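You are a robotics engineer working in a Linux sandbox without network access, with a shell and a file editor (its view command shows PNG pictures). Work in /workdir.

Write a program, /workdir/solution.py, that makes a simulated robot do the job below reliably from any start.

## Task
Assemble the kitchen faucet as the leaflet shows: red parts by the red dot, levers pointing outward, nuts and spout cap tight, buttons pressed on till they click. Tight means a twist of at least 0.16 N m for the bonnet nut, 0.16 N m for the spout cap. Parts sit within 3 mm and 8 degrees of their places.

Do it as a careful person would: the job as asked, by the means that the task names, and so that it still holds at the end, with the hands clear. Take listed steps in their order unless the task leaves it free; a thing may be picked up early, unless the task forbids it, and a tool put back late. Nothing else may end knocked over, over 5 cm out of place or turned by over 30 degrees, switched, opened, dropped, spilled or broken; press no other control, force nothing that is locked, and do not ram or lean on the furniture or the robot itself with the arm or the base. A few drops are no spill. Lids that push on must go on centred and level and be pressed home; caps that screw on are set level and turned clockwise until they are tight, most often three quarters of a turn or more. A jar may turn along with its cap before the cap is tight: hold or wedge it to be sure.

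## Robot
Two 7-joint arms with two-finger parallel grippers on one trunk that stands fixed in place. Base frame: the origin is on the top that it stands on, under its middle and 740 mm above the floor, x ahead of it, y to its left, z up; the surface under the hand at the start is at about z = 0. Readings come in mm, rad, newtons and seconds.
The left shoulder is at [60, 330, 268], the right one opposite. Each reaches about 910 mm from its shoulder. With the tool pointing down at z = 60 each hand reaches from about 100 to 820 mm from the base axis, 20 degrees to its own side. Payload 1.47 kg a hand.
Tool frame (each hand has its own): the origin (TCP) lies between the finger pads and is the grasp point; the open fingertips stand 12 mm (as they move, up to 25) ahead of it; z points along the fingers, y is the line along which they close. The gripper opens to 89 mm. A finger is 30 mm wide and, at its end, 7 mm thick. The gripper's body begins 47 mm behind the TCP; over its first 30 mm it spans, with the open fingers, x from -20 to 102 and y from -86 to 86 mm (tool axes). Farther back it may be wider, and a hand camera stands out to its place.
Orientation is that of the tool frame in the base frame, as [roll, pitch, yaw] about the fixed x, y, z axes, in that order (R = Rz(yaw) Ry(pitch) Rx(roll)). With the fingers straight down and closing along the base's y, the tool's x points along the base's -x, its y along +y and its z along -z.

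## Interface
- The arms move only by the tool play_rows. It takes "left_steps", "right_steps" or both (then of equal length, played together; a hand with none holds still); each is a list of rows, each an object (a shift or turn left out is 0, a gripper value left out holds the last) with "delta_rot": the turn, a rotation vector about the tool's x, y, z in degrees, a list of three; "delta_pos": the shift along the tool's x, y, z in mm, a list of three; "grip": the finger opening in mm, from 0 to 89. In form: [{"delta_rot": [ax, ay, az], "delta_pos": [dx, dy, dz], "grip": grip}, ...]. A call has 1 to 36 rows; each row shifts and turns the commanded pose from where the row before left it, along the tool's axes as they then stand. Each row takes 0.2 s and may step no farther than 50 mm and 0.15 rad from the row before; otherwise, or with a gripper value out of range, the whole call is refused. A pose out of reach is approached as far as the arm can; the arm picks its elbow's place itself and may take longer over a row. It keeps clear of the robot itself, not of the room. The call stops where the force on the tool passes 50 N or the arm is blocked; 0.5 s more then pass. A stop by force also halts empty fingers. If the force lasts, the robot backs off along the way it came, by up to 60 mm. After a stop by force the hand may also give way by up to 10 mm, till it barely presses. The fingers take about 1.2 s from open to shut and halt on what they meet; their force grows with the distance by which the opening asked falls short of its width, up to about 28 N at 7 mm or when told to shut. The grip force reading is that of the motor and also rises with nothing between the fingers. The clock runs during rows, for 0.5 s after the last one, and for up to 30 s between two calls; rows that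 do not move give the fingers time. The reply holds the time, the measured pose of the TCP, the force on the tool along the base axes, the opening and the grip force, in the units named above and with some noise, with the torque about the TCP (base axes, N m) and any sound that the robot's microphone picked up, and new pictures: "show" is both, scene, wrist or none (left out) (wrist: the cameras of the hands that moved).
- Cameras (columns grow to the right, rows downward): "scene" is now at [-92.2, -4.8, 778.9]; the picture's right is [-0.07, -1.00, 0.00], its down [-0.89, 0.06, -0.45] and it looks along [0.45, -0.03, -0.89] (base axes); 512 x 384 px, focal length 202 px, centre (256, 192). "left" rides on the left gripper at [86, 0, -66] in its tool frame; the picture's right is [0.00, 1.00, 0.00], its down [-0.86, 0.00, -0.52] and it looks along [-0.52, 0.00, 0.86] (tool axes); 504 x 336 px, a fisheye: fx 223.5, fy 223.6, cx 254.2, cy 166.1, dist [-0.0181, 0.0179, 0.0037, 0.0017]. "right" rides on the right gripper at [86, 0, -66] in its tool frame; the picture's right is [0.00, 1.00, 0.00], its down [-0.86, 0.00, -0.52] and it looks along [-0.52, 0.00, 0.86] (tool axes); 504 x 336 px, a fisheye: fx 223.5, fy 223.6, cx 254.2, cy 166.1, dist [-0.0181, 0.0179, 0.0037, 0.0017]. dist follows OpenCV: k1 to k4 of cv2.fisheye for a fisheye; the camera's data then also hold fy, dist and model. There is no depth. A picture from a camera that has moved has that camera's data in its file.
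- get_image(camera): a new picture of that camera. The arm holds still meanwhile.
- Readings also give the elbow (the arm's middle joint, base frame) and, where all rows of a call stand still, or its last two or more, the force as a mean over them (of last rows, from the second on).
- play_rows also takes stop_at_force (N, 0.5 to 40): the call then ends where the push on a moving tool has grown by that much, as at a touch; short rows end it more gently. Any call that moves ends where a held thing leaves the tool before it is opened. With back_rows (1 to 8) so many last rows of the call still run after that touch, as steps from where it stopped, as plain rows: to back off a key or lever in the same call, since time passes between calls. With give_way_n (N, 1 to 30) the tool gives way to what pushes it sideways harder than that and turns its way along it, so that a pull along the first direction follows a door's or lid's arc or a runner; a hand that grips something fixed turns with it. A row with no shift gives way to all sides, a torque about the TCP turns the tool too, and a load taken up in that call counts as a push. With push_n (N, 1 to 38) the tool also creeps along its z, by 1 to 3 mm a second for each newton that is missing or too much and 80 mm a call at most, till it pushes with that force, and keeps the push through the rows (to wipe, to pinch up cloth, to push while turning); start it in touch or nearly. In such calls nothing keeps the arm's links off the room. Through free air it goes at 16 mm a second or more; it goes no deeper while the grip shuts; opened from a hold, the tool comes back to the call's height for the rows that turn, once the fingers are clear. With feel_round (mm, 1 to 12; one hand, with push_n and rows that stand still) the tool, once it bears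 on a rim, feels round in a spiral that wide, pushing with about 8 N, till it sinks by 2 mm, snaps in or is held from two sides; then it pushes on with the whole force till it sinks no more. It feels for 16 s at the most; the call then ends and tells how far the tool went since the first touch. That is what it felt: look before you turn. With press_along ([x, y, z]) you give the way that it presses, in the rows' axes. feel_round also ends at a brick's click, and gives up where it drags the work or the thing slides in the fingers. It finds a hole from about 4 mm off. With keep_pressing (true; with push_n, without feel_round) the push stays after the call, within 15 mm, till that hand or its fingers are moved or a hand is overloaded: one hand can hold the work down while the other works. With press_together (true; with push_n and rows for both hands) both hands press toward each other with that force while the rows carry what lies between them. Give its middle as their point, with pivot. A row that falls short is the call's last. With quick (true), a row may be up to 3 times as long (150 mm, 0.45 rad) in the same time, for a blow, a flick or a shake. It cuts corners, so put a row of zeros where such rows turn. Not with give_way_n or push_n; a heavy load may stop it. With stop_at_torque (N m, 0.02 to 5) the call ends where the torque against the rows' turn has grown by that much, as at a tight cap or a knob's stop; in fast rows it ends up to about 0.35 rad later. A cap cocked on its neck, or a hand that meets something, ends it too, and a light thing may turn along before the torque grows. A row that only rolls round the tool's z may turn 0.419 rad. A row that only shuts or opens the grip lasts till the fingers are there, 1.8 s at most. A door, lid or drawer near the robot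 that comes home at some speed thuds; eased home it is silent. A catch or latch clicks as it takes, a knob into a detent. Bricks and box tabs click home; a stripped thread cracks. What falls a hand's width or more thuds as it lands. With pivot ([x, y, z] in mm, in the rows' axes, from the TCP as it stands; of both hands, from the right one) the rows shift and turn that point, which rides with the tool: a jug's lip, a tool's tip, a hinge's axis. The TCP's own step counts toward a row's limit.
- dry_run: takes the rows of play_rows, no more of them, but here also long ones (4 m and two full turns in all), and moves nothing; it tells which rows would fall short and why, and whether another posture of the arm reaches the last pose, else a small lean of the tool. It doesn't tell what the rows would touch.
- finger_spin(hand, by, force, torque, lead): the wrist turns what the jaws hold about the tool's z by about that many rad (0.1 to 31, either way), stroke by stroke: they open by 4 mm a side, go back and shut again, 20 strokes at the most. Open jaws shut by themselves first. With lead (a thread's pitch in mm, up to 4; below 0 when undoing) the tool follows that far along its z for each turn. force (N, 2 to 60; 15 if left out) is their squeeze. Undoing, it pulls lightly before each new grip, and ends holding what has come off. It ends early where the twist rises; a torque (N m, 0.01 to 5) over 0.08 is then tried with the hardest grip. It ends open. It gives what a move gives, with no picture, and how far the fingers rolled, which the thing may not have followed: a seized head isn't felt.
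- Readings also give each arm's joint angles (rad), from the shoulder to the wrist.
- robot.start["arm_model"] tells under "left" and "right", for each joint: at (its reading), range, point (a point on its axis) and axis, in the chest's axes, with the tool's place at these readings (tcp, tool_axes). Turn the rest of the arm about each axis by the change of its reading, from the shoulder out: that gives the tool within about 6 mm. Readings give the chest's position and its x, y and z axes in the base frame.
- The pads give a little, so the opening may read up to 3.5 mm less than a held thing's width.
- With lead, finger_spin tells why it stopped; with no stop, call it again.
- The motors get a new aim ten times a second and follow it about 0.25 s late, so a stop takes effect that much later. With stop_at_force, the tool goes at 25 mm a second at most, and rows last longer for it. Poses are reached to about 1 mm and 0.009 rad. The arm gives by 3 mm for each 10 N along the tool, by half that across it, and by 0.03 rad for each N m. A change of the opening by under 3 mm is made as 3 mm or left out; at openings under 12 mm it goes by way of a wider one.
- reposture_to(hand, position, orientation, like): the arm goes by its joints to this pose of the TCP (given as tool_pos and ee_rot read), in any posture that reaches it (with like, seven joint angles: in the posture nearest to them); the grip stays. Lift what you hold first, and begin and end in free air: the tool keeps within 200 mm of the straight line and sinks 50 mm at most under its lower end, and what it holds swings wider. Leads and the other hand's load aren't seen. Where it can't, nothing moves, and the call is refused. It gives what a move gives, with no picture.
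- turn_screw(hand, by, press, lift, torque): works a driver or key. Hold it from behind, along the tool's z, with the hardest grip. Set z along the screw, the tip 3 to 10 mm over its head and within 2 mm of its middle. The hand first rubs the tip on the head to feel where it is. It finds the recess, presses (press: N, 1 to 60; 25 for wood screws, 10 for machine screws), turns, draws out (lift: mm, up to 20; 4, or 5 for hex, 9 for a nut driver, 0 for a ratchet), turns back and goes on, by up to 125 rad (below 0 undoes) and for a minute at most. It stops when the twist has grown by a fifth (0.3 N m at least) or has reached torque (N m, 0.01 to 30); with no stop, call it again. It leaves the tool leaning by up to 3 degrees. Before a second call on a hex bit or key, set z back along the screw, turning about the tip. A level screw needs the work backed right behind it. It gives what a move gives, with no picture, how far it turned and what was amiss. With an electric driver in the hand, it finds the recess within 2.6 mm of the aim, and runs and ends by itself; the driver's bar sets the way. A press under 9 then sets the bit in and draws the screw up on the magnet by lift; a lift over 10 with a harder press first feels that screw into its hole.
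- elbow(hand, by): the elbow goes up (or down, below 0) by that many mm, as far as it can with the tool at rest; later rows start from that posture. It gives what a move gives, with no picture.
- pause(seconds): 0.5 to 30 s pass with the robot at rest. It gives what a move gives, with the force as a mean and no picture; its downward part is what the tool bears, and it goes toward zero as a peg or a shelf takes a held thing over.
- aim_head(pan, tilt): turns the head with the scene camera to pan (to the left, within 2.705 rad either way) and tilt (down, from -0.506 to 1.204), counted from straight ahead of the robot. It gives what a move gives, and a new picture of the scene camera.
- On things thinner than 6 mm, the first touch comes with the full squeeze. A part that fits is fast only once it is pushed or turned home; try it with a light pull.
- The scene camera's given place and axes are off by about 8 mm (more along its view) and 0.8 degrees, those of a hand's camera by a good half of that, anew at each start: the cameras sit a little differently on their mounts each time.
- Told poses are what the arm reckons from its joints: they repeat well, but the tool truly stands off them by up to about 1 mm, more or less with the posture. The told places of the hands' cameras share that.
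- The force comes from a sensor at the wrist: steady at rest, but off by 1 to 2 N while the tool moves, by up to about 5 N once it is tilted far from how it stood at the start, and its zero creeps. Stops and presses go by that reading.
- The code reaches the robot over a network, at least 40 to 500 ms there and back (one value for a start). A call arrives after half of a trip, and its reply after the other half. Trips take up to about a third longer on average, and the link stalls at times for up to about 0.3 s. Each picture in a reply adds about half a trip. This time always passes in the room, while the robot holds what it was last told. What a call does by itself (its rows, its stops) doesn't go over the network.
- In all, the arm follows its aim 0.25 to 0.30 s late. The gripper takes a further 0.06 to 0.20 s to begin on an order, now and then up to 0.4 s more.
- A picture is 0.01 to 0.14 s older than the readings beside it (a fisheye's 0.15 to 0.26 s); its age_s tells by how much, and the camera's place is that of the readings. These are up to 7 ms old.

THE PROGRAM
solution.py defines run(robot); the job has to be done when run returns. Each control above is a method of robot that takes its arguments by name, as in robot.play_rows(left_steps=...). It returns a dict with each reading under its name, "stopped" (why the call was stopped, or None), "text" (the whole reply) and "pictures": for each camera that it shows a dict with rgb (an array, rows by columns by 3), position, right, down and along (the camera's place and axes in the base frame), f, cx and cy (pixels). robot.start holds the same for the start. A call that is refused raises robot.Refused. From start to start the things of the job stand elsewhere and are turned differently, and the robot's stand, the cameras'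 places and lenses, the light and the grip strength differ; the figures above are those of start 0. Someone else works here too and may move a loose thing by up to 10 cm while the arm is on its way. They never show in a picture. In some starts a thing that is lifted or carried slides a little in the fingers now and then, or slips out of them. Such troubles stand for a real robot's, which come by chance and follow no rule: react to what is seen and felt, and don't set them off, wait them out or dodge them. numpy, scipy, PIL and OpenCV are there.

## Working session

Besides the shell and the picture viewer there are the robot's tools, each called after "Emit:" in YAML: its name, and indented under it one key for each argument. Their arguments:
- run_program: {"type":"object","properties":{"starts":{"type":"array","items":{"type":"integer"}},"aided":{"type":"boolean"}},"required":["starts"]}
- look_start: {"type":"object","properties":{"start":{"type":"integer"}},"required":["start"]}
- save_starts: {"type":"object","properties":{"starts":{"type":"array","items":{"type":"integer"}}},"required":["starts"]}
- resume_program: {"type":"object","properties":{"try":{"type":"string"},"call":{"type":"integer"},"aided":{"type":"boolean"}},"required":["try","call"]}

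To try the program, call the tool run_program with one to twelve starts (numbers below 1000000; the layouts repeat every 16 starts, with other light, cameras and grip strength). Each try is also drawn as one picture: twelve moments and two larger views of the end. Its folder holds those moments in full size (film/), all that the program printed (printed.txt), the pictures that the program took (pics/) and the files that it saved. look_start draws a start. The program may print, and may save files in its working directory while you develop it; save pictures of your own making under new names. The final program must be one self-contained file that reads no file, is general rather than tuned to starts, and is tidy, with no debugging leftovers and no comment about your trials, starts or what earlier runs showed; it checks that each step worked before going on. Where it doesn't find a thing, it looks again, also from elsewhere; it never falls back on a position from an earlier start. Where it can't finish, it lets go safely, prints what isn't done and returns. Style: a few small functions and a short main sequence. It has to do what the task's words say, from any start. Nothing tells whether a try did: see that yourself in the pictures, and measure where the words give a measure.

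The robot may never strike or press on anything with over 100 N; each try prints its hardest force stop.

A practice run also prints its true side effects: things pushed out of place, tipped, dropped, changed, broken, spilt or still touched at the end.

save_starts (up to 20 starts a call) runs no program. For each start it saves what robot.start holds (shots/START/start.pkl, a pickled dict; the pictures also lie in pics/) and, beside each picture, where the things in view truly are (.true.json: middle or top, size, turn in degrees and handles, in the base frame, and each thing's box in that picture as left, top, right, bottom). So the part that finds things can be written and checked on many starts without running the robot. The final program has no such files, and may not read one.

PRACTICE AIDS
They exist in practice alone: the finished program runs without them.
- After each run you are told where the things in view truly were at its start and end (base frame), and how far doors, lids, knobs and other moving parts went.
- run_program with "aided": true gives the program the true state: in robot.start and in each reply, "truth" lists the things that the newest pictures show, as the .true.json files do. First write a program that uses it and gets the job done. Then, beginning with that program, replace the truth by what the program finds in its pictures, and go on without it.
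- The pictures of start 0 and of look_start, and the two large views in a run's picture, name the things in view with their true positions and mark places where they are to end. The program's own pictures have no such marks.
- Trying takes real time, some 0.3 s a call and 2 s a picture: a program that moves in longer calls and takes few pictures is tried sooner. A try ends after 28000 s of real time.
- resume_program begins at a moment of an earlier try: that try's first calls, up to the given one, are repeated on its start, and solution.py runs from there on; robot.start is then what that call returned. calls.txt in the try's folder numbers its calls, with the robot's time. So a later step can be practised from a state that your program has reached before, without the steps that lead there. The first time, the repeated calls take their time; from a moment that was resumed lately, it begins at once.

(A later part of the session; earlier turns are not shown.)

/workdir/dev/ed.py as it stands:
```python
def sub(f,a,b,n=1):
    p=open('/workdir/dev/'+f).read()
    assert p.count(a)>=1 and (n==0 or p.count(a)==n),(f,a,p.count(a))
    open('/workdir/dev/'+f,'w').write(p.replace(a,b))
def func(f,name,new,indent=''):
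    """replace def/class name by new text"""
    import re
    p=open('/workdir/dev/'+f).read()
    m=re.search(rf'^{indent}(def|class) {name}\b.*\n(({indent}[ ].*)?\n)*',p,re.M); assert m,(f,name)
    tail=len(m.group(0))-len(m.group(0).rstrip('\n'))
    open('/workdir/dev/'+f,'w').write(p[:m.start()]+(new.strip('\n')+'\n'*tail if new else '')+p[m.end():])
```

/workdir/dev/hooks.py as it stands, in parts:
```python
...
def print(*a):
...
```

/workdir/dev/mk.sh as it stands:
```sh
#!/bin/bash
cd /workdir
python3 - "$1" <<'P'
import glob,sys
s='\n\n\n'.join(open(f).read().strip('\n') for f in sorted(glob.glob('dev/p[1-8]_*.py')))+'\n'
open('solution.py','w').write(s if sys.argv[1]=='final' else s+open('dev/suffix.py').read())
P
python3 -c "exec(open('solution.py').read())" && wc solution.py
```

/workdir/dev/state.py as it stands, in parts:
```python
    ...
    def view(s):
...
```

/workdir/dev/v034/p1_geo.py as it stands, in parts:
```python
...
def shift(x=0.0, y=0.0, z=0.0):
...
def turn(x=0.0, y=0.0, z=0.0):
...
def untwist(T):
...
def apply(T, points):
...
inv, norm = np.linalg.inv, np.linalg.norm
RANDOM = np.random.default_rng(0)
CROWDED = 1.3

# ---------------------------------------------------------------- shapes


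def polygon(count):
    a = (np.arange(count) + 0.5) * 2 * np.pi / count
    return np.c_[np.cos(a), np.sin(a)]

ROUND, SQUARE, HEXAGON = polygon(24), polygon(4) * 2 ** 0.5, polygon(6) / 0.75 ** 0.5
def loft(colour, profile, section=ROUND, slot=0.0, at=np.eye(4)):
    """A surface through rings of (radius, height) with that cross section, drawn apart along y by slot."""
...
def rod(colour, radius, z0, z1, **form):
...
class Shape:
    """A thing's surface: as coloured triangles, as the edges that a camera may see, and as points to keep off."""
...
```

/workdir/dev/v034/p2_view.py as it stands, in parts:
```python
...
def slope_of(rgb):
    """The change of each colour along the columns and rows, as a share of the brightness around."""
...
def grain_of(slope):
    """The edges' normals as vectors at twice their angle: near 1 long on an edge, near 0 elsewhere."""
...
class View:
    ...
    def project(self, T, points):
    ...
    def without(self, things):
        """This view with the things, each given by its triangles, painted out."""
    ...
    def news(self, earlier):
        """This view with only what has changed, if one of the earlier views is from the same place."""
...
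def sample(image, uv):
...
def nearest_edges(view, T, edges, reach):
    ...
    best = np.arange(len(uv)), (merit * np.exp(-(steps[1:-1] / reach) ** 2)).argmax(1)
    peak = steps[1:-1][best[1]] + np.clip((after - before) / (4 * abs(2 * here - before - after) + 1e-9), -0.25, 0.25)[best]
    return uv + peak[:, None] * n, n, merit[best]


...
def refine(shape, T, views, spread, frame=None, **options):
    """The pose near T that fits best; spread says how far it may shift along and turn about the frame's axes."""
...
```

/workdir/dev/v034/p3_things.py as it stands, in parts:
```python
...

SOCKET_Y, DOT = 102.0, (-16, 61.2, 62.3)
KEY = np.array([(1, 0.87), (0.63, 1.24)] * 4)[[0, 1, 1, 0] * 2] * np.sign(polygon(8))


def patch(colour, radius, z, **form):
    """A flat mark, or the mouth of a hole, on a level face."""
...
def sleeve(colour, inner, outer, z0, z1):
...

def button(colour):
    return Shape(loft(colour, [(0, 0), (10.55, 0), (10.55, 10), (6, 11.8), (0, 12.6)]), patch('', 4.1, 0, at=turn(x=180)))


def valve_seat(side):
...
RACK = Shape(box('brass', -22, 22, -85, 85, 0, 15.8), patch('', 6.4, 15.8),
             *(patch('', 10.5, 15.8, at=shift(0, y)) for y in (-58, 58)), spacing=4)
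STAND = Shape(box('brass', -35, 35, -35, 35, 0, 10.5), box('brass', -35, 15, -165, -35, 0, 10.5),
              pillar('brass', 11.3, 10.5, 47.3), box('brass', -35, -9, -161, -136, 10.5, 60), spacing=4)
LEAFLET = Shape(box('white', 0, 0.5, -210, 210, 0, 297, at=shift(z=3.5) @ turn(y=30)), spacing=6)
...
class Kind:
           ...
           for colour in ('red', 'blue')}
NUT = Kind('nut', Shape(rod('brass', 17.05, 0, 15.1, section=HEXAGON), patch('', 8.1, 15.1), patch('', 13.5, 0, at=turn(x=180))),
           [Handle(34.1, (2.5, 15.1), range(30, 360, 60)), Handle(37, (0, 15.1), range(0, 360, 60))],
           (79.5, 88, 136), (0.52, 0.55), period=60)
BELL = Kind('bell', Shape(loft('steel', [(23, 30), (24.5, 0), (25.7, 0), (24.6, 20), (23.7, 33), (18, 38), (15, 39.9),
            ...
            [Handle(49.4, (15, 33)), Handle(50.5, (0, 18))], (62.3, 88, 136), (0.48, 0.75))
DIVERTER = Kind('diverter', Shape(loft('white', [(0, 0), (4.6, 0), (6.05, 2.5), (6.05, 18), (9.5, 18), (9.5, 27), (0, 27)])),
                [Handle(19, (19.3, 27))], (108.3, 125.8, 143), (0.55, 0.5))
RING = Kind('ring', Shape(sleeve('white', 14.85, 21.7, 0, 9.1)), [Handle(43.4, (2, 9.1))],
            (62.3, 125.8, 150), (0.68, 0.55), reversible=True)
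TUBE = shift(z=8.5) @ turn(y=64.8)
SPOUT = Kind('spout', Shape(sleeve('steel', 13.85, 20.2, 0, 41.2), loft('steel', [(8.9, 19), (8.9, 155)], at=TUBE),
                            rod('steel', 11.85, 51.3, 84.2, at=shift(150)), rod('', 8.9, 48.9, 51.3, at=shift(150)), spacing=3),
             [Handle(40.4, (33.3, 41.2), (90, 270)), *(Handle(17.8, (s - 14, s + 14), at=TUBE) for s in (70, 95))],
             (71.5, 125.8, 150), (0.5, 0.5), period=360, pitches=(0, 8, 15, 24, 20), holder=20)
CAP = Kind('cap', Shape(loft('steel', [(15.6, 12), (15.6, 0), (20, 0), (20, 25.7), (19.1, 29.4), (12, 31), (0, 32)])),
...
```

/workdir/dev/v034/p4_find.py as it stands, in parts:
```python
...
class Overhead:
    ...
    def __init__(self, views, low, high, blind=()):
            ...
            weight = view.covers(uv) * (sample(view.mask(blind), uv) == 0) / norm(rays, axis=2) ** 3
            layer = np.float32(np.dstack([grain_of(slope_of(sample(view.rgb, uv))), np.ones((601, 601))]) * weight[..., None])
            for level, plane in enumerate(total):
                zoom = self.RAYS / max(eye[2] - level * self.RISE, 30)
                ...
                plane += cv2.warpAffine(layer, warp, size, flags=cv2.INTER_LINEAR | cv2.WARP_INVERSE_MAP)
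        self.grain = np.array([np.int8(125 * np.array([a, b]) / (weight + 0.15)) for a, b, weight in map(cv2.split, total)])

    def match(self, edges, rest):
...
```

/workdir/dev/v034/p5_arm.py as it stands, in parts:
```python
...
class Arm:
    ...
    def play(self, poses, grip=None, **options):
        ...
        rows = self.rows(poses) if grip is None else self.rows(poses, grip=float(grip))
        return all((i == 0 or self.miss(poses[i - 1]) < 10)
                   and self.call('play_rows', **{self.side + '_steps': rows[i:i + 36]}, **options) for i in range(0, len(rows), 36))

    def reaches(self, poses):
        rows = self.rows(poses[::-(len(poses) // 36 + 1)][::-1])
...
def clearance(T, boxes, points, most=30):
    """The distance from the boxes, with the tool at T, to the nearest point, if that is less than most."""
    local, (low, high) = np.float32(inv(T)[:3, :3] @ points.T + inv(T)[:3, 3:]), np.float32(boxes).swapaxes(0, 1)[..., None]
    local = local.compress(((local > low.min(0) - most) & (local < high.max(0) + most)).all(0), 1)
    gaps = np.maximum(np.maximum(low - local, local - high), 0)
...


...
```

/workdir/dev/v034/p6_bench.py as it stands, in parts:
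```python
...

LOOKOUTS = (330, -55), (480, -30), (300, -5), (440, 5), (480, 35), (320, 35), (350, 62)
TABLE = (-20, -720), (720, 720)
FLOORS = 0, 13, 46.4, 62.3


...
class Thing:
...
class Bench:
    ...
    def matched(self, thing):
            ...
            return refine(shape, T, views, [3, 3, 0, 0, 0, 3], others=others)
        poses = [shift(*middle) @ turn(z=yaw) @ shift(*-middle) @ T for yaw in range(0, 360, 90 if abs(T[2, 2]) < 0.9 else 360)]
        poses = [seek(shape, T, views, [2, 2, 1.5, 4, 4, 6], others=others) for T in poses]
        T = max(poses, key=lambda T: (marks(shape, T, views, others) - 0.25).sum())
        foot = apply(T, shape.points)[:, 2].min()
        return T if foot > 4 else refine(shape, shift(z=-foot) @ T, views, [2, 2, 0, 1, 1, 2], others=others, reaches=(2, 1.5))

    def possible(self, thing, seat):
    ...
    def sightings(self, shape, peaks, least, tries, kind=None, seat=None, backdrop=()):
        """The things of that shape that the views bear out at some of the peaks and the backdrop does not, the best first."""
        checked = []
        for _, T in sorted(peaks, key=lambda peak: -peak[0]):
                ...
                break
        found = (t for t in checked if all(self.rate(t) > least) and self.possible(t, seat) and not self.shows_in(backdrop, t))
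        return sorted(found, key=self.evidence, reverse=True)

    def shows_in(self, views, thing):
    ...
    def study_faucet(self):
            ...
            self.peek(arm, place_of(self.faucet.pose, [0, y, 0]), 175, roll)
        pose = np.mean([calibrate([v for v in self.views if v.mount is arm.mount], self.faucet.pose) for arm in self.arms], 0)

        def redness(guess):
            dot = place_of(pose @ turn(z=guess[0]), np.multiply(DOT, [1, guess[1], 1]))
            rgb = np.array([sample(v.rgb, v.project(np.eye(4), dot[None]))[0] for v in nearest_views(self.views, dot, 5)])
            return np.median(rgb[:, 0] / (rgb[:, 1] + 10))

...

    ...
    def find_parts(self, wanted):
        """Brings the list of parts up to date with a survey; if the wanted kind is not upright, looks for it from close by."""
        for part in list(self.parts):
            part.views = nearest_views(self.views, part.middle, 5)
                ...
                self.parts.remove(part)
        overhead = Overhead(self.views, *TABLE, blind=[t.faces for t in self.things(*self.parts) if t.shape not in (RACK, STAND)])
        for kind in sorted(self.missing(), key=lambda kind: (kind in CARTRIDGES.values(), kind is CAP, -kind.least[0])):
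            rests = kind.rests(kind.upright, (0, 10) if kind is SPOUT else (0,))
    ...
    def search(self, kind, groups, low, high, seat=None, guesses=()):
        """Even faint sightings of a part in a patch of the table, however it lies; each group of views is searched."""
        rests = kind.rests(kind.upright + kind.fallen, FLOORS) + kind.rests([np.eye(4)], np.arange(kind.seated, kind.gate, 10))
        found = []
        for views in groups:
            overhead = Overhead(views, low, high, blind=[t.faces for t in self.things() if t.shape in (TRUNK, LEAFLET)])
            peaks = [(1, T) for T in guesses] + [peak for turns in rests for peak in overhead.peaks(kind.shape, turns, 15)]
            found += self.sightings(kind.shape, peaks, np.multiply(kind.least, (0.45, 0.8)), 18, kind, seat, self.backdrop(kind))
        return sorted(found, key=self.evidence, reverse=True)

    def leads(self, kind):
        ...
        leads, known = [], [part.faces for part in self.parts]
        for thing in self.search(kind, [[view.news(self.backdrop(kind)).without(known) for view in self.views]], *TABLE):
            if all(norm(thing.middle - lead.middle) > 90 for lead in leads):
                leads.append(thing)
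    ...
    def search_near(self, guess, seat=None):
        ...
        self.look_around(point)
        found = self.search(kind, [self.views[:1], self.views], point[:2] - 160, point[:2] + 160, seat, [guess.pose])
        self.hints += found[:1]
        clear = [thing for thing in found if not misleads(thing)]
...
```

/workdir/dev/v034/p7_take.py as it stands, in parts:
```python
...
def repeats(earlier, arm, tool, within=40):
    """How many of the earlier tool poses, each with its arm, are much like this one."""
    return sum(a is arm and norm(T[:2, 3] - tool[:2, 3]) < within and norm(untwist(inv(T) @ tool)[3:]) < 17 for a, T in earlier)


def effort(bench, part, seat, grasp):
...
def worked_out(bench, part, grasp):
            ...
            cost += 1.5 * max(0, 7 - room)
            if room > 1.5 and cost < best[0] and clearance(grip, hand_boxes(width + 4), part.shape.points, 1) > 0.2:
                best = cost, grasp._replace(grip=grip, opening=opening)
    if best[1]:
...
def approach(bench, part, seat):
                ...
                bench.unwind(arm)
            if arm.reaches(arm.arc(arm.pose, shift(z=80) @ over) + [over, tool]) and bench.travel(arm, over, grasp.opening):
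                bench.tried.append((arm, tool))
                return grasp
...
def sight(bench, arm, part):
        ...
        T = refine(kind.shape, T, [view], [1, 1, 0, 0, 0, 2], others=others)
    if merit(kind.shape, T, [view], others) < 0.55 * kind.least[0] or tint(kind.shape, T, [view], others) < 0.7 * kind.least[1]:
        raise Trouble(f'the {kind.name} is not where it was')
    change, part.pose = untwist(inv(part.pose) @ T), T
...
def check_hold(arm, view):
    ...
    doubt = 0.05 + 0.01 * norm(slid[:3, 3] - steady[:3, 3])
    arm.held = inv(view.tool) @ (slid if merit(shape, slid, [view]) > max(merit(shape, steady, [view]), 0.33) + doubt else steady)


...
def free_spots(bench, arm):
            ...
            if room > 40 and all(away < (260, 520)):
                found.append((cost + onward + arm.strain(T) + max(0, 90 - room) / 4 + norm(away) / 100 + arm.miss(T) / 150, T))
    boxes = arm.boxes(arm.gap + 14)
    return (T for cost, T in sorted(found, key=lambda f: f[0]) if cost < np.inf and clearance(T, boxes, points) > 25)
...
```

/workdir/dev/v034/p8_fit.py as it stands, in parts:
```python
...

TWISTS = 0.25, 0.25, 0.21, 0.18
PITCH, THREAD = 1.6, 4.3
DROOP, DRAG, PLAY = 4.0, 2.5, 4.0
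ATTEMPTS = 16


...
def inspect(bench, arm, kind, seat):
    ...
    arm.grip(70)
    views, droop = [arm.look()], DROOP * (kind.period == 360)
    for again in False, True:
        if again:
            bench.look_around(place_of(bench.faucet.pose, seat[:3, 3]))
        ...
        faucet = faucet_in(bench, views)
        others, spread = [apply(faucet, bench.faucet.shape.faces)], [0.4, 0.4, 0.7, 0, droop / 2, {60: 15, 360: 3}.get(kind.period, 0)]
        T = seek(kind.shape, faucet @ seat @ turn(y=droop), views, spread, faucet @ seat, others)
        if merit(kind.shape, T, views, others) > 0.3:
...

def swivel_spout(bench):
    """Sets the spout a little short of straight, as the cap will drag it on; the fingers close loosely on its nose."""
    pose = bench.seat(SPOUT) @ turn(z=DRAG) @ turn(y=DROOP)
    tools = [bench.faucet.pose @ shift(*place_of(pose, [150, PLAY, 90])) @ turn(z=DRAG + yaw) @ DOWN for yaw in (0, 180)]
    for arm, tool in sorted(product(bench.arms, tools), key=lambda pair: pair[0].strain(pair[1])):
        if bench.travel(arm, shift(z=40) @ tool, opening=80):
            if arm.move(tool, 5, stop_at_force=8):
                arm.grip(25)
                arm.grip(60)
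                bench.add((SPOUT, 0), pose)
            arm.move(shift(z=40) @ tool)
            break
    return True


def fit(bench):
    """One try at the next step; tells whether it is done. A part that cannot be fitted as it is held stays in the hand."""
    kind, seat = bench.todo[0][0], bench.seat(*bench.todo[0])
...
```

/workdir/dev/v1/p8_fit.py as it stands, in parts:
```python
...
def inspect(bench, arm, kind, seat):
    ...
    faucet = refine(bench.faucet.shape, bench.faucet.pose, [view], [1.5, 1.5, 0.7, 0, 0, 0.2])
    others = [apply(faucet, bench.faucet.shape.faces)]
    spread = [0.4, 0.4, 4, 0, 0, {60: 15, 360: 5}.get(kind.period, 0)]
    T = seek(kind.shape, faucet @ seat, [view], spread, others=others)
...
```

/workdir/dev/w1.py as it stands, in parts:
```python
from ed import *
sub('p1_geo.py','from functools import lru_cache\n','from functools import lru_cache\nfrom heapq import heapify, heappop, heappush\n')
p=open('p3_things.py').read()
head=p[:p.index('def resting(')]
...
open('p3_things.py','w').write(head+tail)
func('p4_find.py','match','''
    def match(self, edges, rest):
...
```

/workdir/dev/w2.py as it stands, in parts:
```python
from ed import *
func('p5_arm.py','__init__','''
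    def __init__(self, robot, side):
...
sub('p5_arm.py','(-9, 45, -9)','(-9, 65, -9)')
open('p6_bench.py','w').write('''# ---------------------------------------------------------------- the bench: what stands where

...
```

```bash
cd /workdir/dev; python3 - <<'P'
from ed import *
sub('p1_geo.py','''CROWDED = 1.3

# ---------------------------------------------------------------- shapes

''','''
# ---------------------------------------------------------------- shapes

CROWDED = 1.3  # outline points that seem closer together than this count as one

''')
sub('p3_things.py','''SOCKET_Y, DOT = 102.0, (-16, 61.2, 62.3)
KEY = np.array([(1, 0.87), (0.63, 1.24)] * 4)[[0, 1, 1, 0] * 2] * np.sign(polygon(8))
''','''SOCKET_Y, DOT = 102.0, (-16, 61.2, 62.3)  # a valve's socket and its coloured dot, in the faucet's frame
KEY = np.array([(1, 0.87), (0.63, 1.24)])[[0, 1, 1, 0] * 2] * np.sign(polygon(8))  # a cartridge's cross section
''')
sub('p3_things.py','''def button(colour):
    return Shape(loft(colour, [(0, 0), (10.55, 0), (10.55, 10), (6, 11.8), (0, 12.6)]), patch('', 4.1, 0, at=turn(x=180)))
''','''def button(colour):
    return Shape(loft(colour, [(0, 0), (10.55, 0), (10.55, 10), (6, 11.8), (0, 12.6)]),
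                 patch('', 4.1, 0, at=turn(x=180)))
''')
sub('p3_things.py','''NUT = Kind('nut', Shape(rod('brass', 17.05, 0, 15.1, section=HEXAGON), patch('', 8.1, 15.1), patch('', 13.5, 0, at=turn(x=180))),
''','''NUT = Kind('nut', Shape(rod('brass', 17.05, 0, 15.1, section=HEXAGON),
                        patch('', 8.1, 15.1), patch('', 13.5, 0, at=turn(x=180))),
''')
sub('p3_things.py','''DIVERTER = Kind('diverter', Shape(loft('white', [(0, 0), (4.6, 0), (6.05, 2.5), (6.05, 18), (9.5, 18), (9.5, 27), (0, 27)])),
''','''DIVERTER = Kind('diverter', Shape(loft('white', [(0, 0), (4.6, 0), (6.05, 2.5), (6.05, 18),
                                                 (9.5, 18), (9.5, 27), (0, 27)])),
''')
sub('p3_things.py','''SPOUT = Kind('spout', Shape(sleeve('steel', 13.85, 20.2, 0, 41.2), loft('steel', [(8.9, 19), (8.9, 155)], at=TUBE),
                            rod('steel', 11.85, 51.3, 84.2, at=shift(150)), rod('', 8.9, 48.9, 51.3, at=shift(150)), spacing=3),
''','''SPOUT = Kind('spout', Shape(sleeve('steel', 13.85, 20.2, 0, 41.2), loft('steel', [(8.9, 19), (8.9, 155)], at=TUBE),
                            rod('steel', 11.85, 51.3, 84.2, at=shift(150)), rod('', 8.9, 48.9, 51.3, at=shift(150)),
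                            spacing=3),
''')
sub('p4_find.py','''            layer = np.float32(np.dstack([grain_of(slope_of(sample(view.rgb, uv))), np.ones((601, 601))]) * weight[..., None])
''','''            grain = grain_of(slope_of(sample(view.rgb, uv)))
            layer = np.float32(np.dstack([grain, np.ones((601, 601))]) * weight[..., None])
''')
sub('p4_find.py','''        self.grain = np.array([np.int8(125 * np.array([a, b]) / (weight + 0.15)) for a, b, weight in map(cv2.split, total)])
''','''        self.grain = np.array([np.int8(125 * np.array([a, b]) / (w + 0.15)) for a, b, w in map(cv2.split, total)])
''')
sub('p5_arm.py','''        return all((i == 0 or self.miss(poses[i - 1]) < 10)
                   and self.call('play_rows', **{self.side + '_steps': rows[i:i + 36]}, **options) for i in range(0, len(rows), 36))
''','''        return all((i == 0 or self.miss(poses[i - 1]) < 10)
                   and self.call('play_rows', **{self.side + '_steps': rows[i:i + 36]}, **options)
                   for i in range(0, len(rows), 36))
''')
sub('p5_arm.py','''    local, (low, high) = np.float32(inv(T)[:3, :3] @ points.T + inv(T)[:3, 3:]), np.float32(boxes).swapaxes(0, 1)[..., None]
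''','''    local = np.float32(inv(T)[:3, :3] @ points.T + inv(T)[:3, 3:])
    low, high = np.float32(boxes).swapaxes(0, 1)[..., None]
''')
sub('p6_bench.py','''LOOKOUTS = (330, -55), (480, -30), (300, -5), (440, 5), (480, 35), (320, 35), (350, 62)
TABLE = (-20, -720), (720, 720)
FLOORS = 0, 13, 46.4, 62.3
''','''# Where each hand takes the pictures of a survey: radius and inward bearing about its shoulder.
LOOKOUTS = (330, -55), (480, -30), (300, -5), (440, 5), (480, 35), (320, 35), (350, 62)
TABLE = (-20, -720), (720, 720)  # the corners of the area that is searched
FLOORS = 0, 13, 46.4, 62.3  # what a fallen part may lie on: the table, a holder, the slab, the faucet's plate
''')
sub('p6_bench.py','''        poses = [shift(*middle) @ turn(z=yaw) @ shift(*-middle) @ T for yaw in range(0, 360, 90 if abs(T[2, 2]) < 0.9 else 360)]
''','''        yaws = (0, 90, 180, 270) if abs(T[2, 2]) < 0.9 else (0,)
        poses = [shift(*middle) @ turn(z=yaw) @ shift(*-middle) @ T for yaw in yaws]
''')
sub('p6_bench.py','''        return T if foot > 4 else refine(shape, shift(z=-foot) @ T, views, [2, 2, 0, 1, 1, 2], others=others, reaches=(2, 1.5))
''','''        if foot > 4:
            return T
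        return refine(shape, shift(z=-foot) @ T, views, [2, 2, 0, 1, 1, 2], others=others, reaches=(2, 1.5))
''')
sub('p6_bench.py','''        """The things of that shape that the views bear out at some of the peaks and the backdrop does not, the best first."""
''','''        """The things of that shape at the peaks that the views bear out and the backdrop does not, the best first."""
''')
sub('p6_bench.py','''        found = (t for t in checked if all(self.rate(t) > least) and self.possible(t, seat) and not self.shows_in(backdrop, t))
''','''        found = (t for t in checked
                 if all(self.rate(t) > least) and self.possible(t, seat) and not self.shows_in(backdrop, t))
''')
sub('p6_bench.py','''        pose = np.mean([calibrate([v for v in self.views if v.mount is arm.mount], self.faucet.pose) for arm in self.arms], 0)
''','''        own = ([view for view in self.views if view.mount is arm.mount] for arm in self.arms)
        pose = np.mean([calibrate(views, self.faucet.pose) for views in own], 0)
''')
sub('p6_bench.py','''            rgb = np.array([sample(v.rgb, v.project(np.eye(4), dot[None]))[0] for v in nearest_views(self.views, dot, 5)])
''','''            views = nearest_views(self.views, dot, 5)
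            rgb = np.array([sample(view.rgb, view.project(np.eye(4), dot[None]))[0] for view in views])
''')
sub('p6_bench.py','''        """Brings the list of parts up to date with a survey; if the wanted kind is not upright, looks for it from close by."""
''','''        """Brings the parts up to date with a survey; if the wanted kind is not upright, looks for it from close by."""
''')
sub('p6_bench.py','''        overhead = Overhead(self.views, *TABLE, blind=[t.faces for t in self.things(*self.parts) if t.shape not in (RACK, STAND)])
''','''        blind = [t.faces for t in self.things(*self.parts) if t.shape not in (RACK, STAND)]
        overhead = Overhead(self.views, *TABLE, blind=blind)
''')
sub('p6_bench.py','''        rests = kind.rests(kind.upright + kind.fallen, FLOORS) + kind.rests([np.eye(4)], np.arange(kind.seated, kind.gate, 10))
        found = []
        for views in groups:
            overhead = Overhead(views, low, high, blind=[t.faces for t in self.things() if t.shape in (TRUNK, LEAFLET)])
            peaks = [(1, T) for T in guesses] + [peak for turns in rests for peak in overhead.peaks(kind.shape, turns, 15)]
            found += self.sightings(kind.shape, peaks, np.multiply(kind.least, (0.45, 0.8)), 18, kind, seat, self.backdrop(kind))
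''','''        rests = kind.rests(kind.upright + kind.fallen, FLOORS)
        rests += kind.rests([np.eye(4)], np.arange(kind.seated, kind.gate, 10))
        found, least = [], np.multiply(kind.least, (0.45, 0.8))
        for views in groups:
            overhead = Overhead(views, low, high, blind=[t.faces for t in self.things() if t.shape in (TRUNK, LEAFLET)])
            peaks = [(1, T) for T in guesses] + [p for turns in rests for p in overhead.peaks(kind.shape, turns, 15)]
            found += self.sightings(kind.shape, peaks, least, 18, kind, seat, self.backdrop(kind))
''')
sub('p6_bench.py','''        for thing in self.search(kind, [[view.news(self.backdrop(kind)).without(known) for view in self.views]], *TABLE):
''','''        views = [view.news(self.backdrop(kind)).without(known) for view in self.views]
        for thing in self.search(kind, [views], *TABLE):
''')
sub('p6_bench.py','''        found = self.search(kind, [self.views[:1], self.views], point[:2] - 160, point[:2] + 160, seat, [guess.pose])
''','''        found = self.search(kind, [self.views[:1], self.views], point[:2] - 160, point[:2] + 160, seat, [guess.pose])
''')
sub('p7_take.py','''    return sum(a is arm and norm(T[:2, 3] - tool[:2, 3]) < within and norm(untwist(inv(T) @ tool)[3:]) < 17 for a, T in earlier)
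''','''    return sum(a is arm and norm(T[:2, 3] - tool[:2, 3]) < within and norm(untwist(inv(T) @ tool)[3:]) < 17
               for a, T in earlier)
''')
sub('p7_take.py','''            if arm.reaches(arm.arc(arm.pose, shift(z=80) @ over) + [over, tool]) and bench.travel(arm, over, grasp.opening):
''','''            way = arm.arc(arm.pose, shift(z=80) @ over) + [over, tool]
            if arm.reaches(way) and bench.travel(arm, over, grasp.opening):
''')
sub('p7_take.py','''    if merit(kind.shape, T, [view], others) < 0.55 * kind.least[0] or tint(kind.shape, T, [view], others) < 0.7 * kind.least[1]:
''','''    if (merit(kind.shape, T, [view], others) < 0.55 * kind.least[0]
            or tint(kind.shape, T, [view], others) < 0.7 * kind.least[1]):
''')
sub('p7_take.py','''    arm.held = inv(view.tool) @ (slid if merit(shape, slid, [view]) > max(merit(shape, steady, [view]), 0.33) + doubt else steady)
''','''    has_slid = merit(shape, slid, [view]) > max(merit(shape, steady, [view]), 0.33) + doubt
    arm.held = inv(view.tool) @ (slid if has_slid else steady)
''')
sub('p7_take.py','''                found.append((cost + onward + arm.strain(T) + max(0, 90 - room) / 4 + norm(away) / 100 + arm.miss(T) / 150, T))
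''','''                ways = norm(away) / 100 + arm.miss(T) / 150
                found.append((cost + onward + arm.strain(T) + max(0, 90 - room) / 4 + ways, T))
''')
sub('p8_fit.py','''TWISTS = 0.25, 0.25, 0.21, 0.18
PITCH, THREAD = 1.6, 4.3
DROOP, DRAG, PLAY = 4.0, 2.5, 4.0
ATTEMPTS = 16
''','''TWISTS = 0.25, 0.25, 0.21, 0.18  # N m for tightening, tried in turn; tight is 0.16
PITCH, THREAD = 1.6, 4.3  # how far a nut or the cap comes down in one turn, and in all
DROOP = 4.0  # how far the spout and the levers hang down until they are fastened
DRAG = 2.5  # how far the cap drags the spout round
PLAY = 4.0  # how far the fingers stand aside for a loose grip to bring the spout's nose to its place
ATTEMPTS = 16  # for one step
''')
sub('p8_fit.py','''        others, spread = [apply(faucet, bench.faucet.shape.faces)], [0.4, 0.4, 0.7, 0, droop / 2, {60: 15, 360: 3}.get(kind.period, 0)]
''','''        others = [apply(faucet, bench.faucet.shape.faces)]
''')
sub('p8_fit.py','''    views, droop = [arm.look()], DROOP * (kind.period == 360)
''','''    views, droop = [arm.look()], DROOP * (kind.period == 360)
    spread = [0.4, 0.4, 0.7, 0, droop / 2, {60: 15, 360: 3}.get(kind.period, 0)]
''')
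P
grep -n "swivel" -A12 /workdir/runs/034_start4022/log.txt | grep -E "swivel|cap" | cut -c1-220 | head -12; grep -h "inspect.*spout at" /workdir/runs/03[234]*/log.txt | cut -c1-170; awk 'length>122{print FILENAME": "FNR": "length}' p?_*.py | tr '\n' ';'
```

```text
545:#458 t=1110 R persist>swivel_spout>travel 18  p=[245.2 -61.3 190.5] yaw=3 F=[-0.7  0.7 -0.2] Tz=-0.01 g=79.6 
546:#459 t=1112 R persist>swivel_spout>move 8 {'stop_at_force': 8} p=[244.8 -61.3 150.8] yaw=3 F=[-0.6  0.6 -0.1] Tz=-0.01 g=79.6 
547:#460 t=1114 R persist>swivel_spout>grip 1  p=[244.8 -61.4 150.8] yaw=3 F=[-0.5  0.9  0. ] Tz=-0.01 g=24.6 
548:#461 t=1116 R persist>swivel_spout>grip 1  p=[244.8 -61.4 150.8] yaw=3 F=[-0.5  0.5 -0.2] Tz=-0.01 g=59.7 
549:#462 t=1117 R persist>swivel_spout>move 2  p=[245.5 -61.5 191. ] yaw=3 F=[-0.4  0.6 -0.2] Tz=-0.01 g=59.7 
551:    swivelled [('swivel spout', [328.0, -53.0, 111.0], -87.0, 3), ('spout cap', [315.0, -301.0, 16.0], 176.0, 0)]
552:  = swivel_spout [0.2s] None
553-======== FIT cap after call 463
559-  = sight [0.3s] cap at [ 314.7 -300.9   16. ] yaw 0 lean 0 truth [315.0, -301.0, 16.0] yaw 176.0 tilt 0 err [-0.3  0.1 -0. ] merit 0.72
  = inspect [0.3s] off seat [-0.7  0.4 -0.3 -0.   3.2  0.1] merit 0.60 spout at [327.6 -50.  109.3] yaw -180 lean 3 truth [328.0, -50.0, 111.0] yaw -90.0 tilt 4 err [-0.4
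  = inspect [0.3s] off seat [-0.7  0.3 -0.7  0.   3.3 -1. ] merit 0.63 spout at [327.9 -49.1 108.8] yaw 179 lean 3 truth [328.0, -49.0, 111.0] yaw -91.0 tilt 3 err [-0.1 
  = inspect [0.2s] off seat [-0.9 -0.2  0.8 -0.   3.5  0.1] merit 0.58 spout at [ 328.7 -149.4  110. ] yaw -180 lean 4 truth [328.0, -150.0, 111.0] yaw -90.0 tilt 4 err [
  = inspect [0.2s] off seat [-1.   0.1  0.1 -0.   3.2  0.1] merit 0.62 spout at [327.4 -50.2 109.6] yaw -180 lean 3 truth [328.0, -50.0, 111.0] yaw -90.0 tilt 4 err [-0.6
  = inspect [0.3s] off seat [-0.6  0.1 -0.4  0.   3.4 -0.4] merit 0.58 spout at [327.1  51.4 108.8] yaw 180 lean 3 truth [328.0, 50.0, 111.0] yaw -90.0 tilt 4 err [-0.9  
  = inspect [0.3s] off seat [-0.7 -0.1  0.2 -0.   3.3  0.3] merit 0.62 spout at [328.   -0.6 109.6] yaw -180 lean 3 truth [328.0, 0.0, 111.0] yaw -90.0 tilt 3 err [ 0.  -
  = inspect [0.3s] off seat [-0.4  0.1 -0.   0.   2.9 -0.9] merit 0.58 spout at [328.4 -48.8 109.9] yaw 179 lean 3 truth [328.0, -49.0, 111.0] yaw -91.0 tilt 4 err [ 0.4 
  = inspect [0.3s] off seat [-0.   0.   0.1  0.   2.2 -1.4] merit 0.55 spout at [ 327.2 -148.6  110.9] yaw 179 lean 2 truth [328.0, -148.0, 111.0] yaw -91.0 tilt 3 err [-
  = inspect [0.3s] off seat [-0.7  0.7 -0.4 -0.   3.   0.7] merit 0.60 spout at [ 328.  -152.4  109.3] yaw -179 lean 3 truth [328.0, -152.0, 111.0] yaw -89.0 tilt 3 err [
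  = inspect [0.3s] off seat [-0.8  0.5 -0.8  0.   3.2 -0.3] merit 0.62 spout at [ 327.1 -150.6  108.8] yaw 180 lean 3 truth [328.0, -150.0, 111.0] yaw -90.0 tilt 4 err [-
  = inspect [0.3s] off seat [-0.9  0.2  0.1 -0.   3.2  0.5] merit 0.59 spout at [327.6 -51.4 109.7] yaw -180 lean 3 truth [328.0, -51.0, 111.0] yaw -89.0 tilt 4 err [-0.4
  = inspect [0.3s] off seat [-0.7  0.4  0.3 -0.   3.2  0.1] merit 0.60 spout at [329.2 -52.  109.9] yaw -180 lean 3 truth [328.0, -50.0, 111.0] yaw -90.0 tilt 4 err [ 1.2
  = inspect [0.3s] off seat [-0.5  0.2 -0.7  0.   3.  -0.2] merit 0.62 spout at [ 277.6 -199.6  109.1] yaw 180 lean 3 truth [278.0, -199.0, 111.0] yaw -90.0 tilt 3 err [-
  = inspect [0.3s] off seat [-0.8 -0.6 -0.6 -0.1  2.2  2. ] merit 0.64 spout at [ 227.9 -101.7  110.3] yaw -178 lean 2 truth [228.0, -102.0, 111.0] yaw -89.0 tilt 3 err [
  = inspect [0.3s] off seat [-0.7  0.6 -0.1  0.1  3.1 -1.3] merit 0.56 spout at [327.7   0.9 109.5] yaw 179 lean 3 truth [328.0, 2.0, 111.0] yaw -91.0 tilt 3 err [-0.3 -1
  = inspect [0.3s] off seat [-0.4 -0.4 -0.  -0.   3.1  0.3] merit 0.57 spout at [ 327.2 -149.4  109.7] yaw -180 lean 3 truth [328.0, -150.0, 111.0] yaw -90.0 tilt 4 err [
  = inspect [0.7s] off seat [-0.6  0.5 -1.   0.   3.1 -0.4] merit 0.65 spout at [328.  -49.8 108.6] yaw 180 lean 3 truth [328.0, -50.0, 111.0] yaw -90.0 tilt 4 err [ 0.  
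  = inspect [0.6s] off seat [-0.4  0.4 -0.3 -0.   2.9  0. ] merit 0.56 spout at [327.7 -50.4 109.7] yaw 180 lean 3 truth [328.0, -50.0, 111.0] yaw -90.0 tilt 4 err [-0.3 
  = inspect [0.7s] off seat [-0.6  0.1 -0.2 -0.   3.4  0.3] merit 0.60 spout at [ 327.1 -150.6  109.1] yaw -180 lean 3 truth [328.0, -150.0, 111.0] yaw -90.0 tilt 4 err [
  = inspect [0.5s] off seat [-0.6  0.8 -0.7  0.   3.4 -0.4] merit 0.62 spout at [327.7 -50.3 108.6] yaw 180 lean 3 truth [328.0, -50.0, 111.0] yaw -90.0 tilt 4 err [-0.3 
  = inspect [0.6s] off seat [-0.7 -0.1 -0.7 -0.   3.5  0. ] merit 0.60 spout at [327.7  50.  108.5] yaw 180 lean 4 truth [328.0, 50.0, 111.0] yaw -90.0 tilt 4 err [-0.3 -
  = inspect [0.6s] off seat [-0.4 -0.3 -0.3 -0.   3.   0.1] merit 0.55 spout at [327.6  -0.  109.6] yaw -180 lean 3 truth [328.0, 0.0, 111.0] yaw -90.0 tilt 4 err [-0.4 -
  = inspect [0.7s] off seat [-0.7  0.7  0.1 -0.   3.   0.5] merit 0.63 spout at [328.3 -51.4 109.9] yaw -179 lean 3 truth [328.0, -50.0, 111.0] yaw -90.0 tilt 4 err [ 0.3
  = inspect [0.7s] off seat [-0.8  0.7 -0.6 -0.   3.3  0.1] merit 0.62 spout at [ 327.5 -151.3  108.9] yaw -180 lean 3 truth [328.0, -150.0, 111.0] yaw -90.0 tilt 4 err [
p2_view.py: 140: 124;p7_take.py: 57: 123;p8_fit.py: 173: 123;
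```

```bash
cd /workdir/dev; python3 - <<'P'
from ed import *
func('p8_fit.py','swivel_spout','''
def swivel_spout(bench):
    """Sets the spout a little short of straight, as the cap will drag it on; the fingers close loosely on its nose."""
    pose = bench.seat(SPOUT) @ turn(z=DRAG) @ turn(y=DROOP)
    nose = bench.faucet.pose @ shift(*place_of(pose, [150, PLAY, 90]))
    tools = [nose @ turn(z=DRAG + yaw) @ DOWN for yaw in (0, 180)]
    for arm, tool in sorted(product(bench.arms, tools), key=lambda pair: pair[0].strain(pair[1])):
        if bench.travel(arm, shift(z=40) @ tool, opening=80):
            around = arm.move(tool, 5, stop_at_force=8)
            if around:
                arm.grip(25)
                arm.grip(60)
                bench.add((SPOUT, 0), pose)
            arm.move(shift(z=40) @ tool)
            return around
    return False
''')
sub('p2_view.py','''    peak = steps[1:-1][best[1]] + np.clip((after - before) / (4 * abs(2 * here - before - after) + 1e-9), -0.25, 0.25)[best]
''','''    between = np.clip((after - before) / (4 * abs(2 * here - before - after) + 1e-9), -0.25, 0.25)
    peak = steps[1:-1][best[1]] + between[best]
''')
sub('p7_take.py','''            if room > 1.5 and cost < best[0] and clearance(grip, hand_boxes(width + 4), part.shape.points, 1) > 0.2:
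''','''            if room > 1.5 and cost < best[0] and clearance(grip, hand_boxes(width + 4), part.shape.points, 1) > 0.2:
''')
P
sed -n 57p p7_take.py; cd /workdir; dev/mk.sh final; diff <(cat dev/v034/p*.py) <(cat dev/p?_*.py) | grep -c '^>' ; grep -n -i -E "open\(|pickle|truth|log\(|trial|start [0-9]" solution.py; python3 - <<'P'
import builtins,ast,symtable
src=open('/workdir/solution.py').read()
ns={}; exec(src,ns)
def walk(t):
    for s in t.get_symbols():
        if s.is_global() and s.is_referenced() and s.get_name() not in ns and not hasattr(builtins,s.get_name()): print('undefined',t.get_name(),s.get_name())
    for c in t.get_children(): walk(c)
walk(symtable.symtable(src,'s','exec'))
import numpy as np
old={}; exec('\n'.join(open(f).read() for f in sorted(__import__('glob').glob('/workdir/dev/v034/p*.py'))),old)
print(np.allclose(old['KEY'],ns['KEY']), [np.allclose(old[k].shape.points,ns[k].shape.points) for k in ('NUT','DIVERTER','SPOUT','LEVER')])
P
```

```text
    """The best grip of that direction for which there is room, as (cost, grasp); the cost is infinite if there is none."""
 1643 10311 79701 solution.py
70
550:    warm, yellow = -np.diff(np.log(rgb + 0.15)).T
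undefined top colour
True [True, True, True, True]
```

```bash
cd /workdir/dev; python3 - <<'P'
from ed import *
sub('p7_take.py','''"""The best grip of that direction for which there is room, as (cost, grasp); the cost is infinite if there is none."""''','''"""The best grip of that direction that has room, as (cost, grasp); the cost is infinite if there is none."""''')
P
cd /workdir; dev/mk.sh final; cp solution.py dev/final_035.py; mkdir -p dev/v035; cp dev/p?_*.py dev/v035; md5sum solution.py
```

```text
 1643 10309 79691 solution.py
f42030657e61912f53cc40c02b9c5a86  solution.py
```

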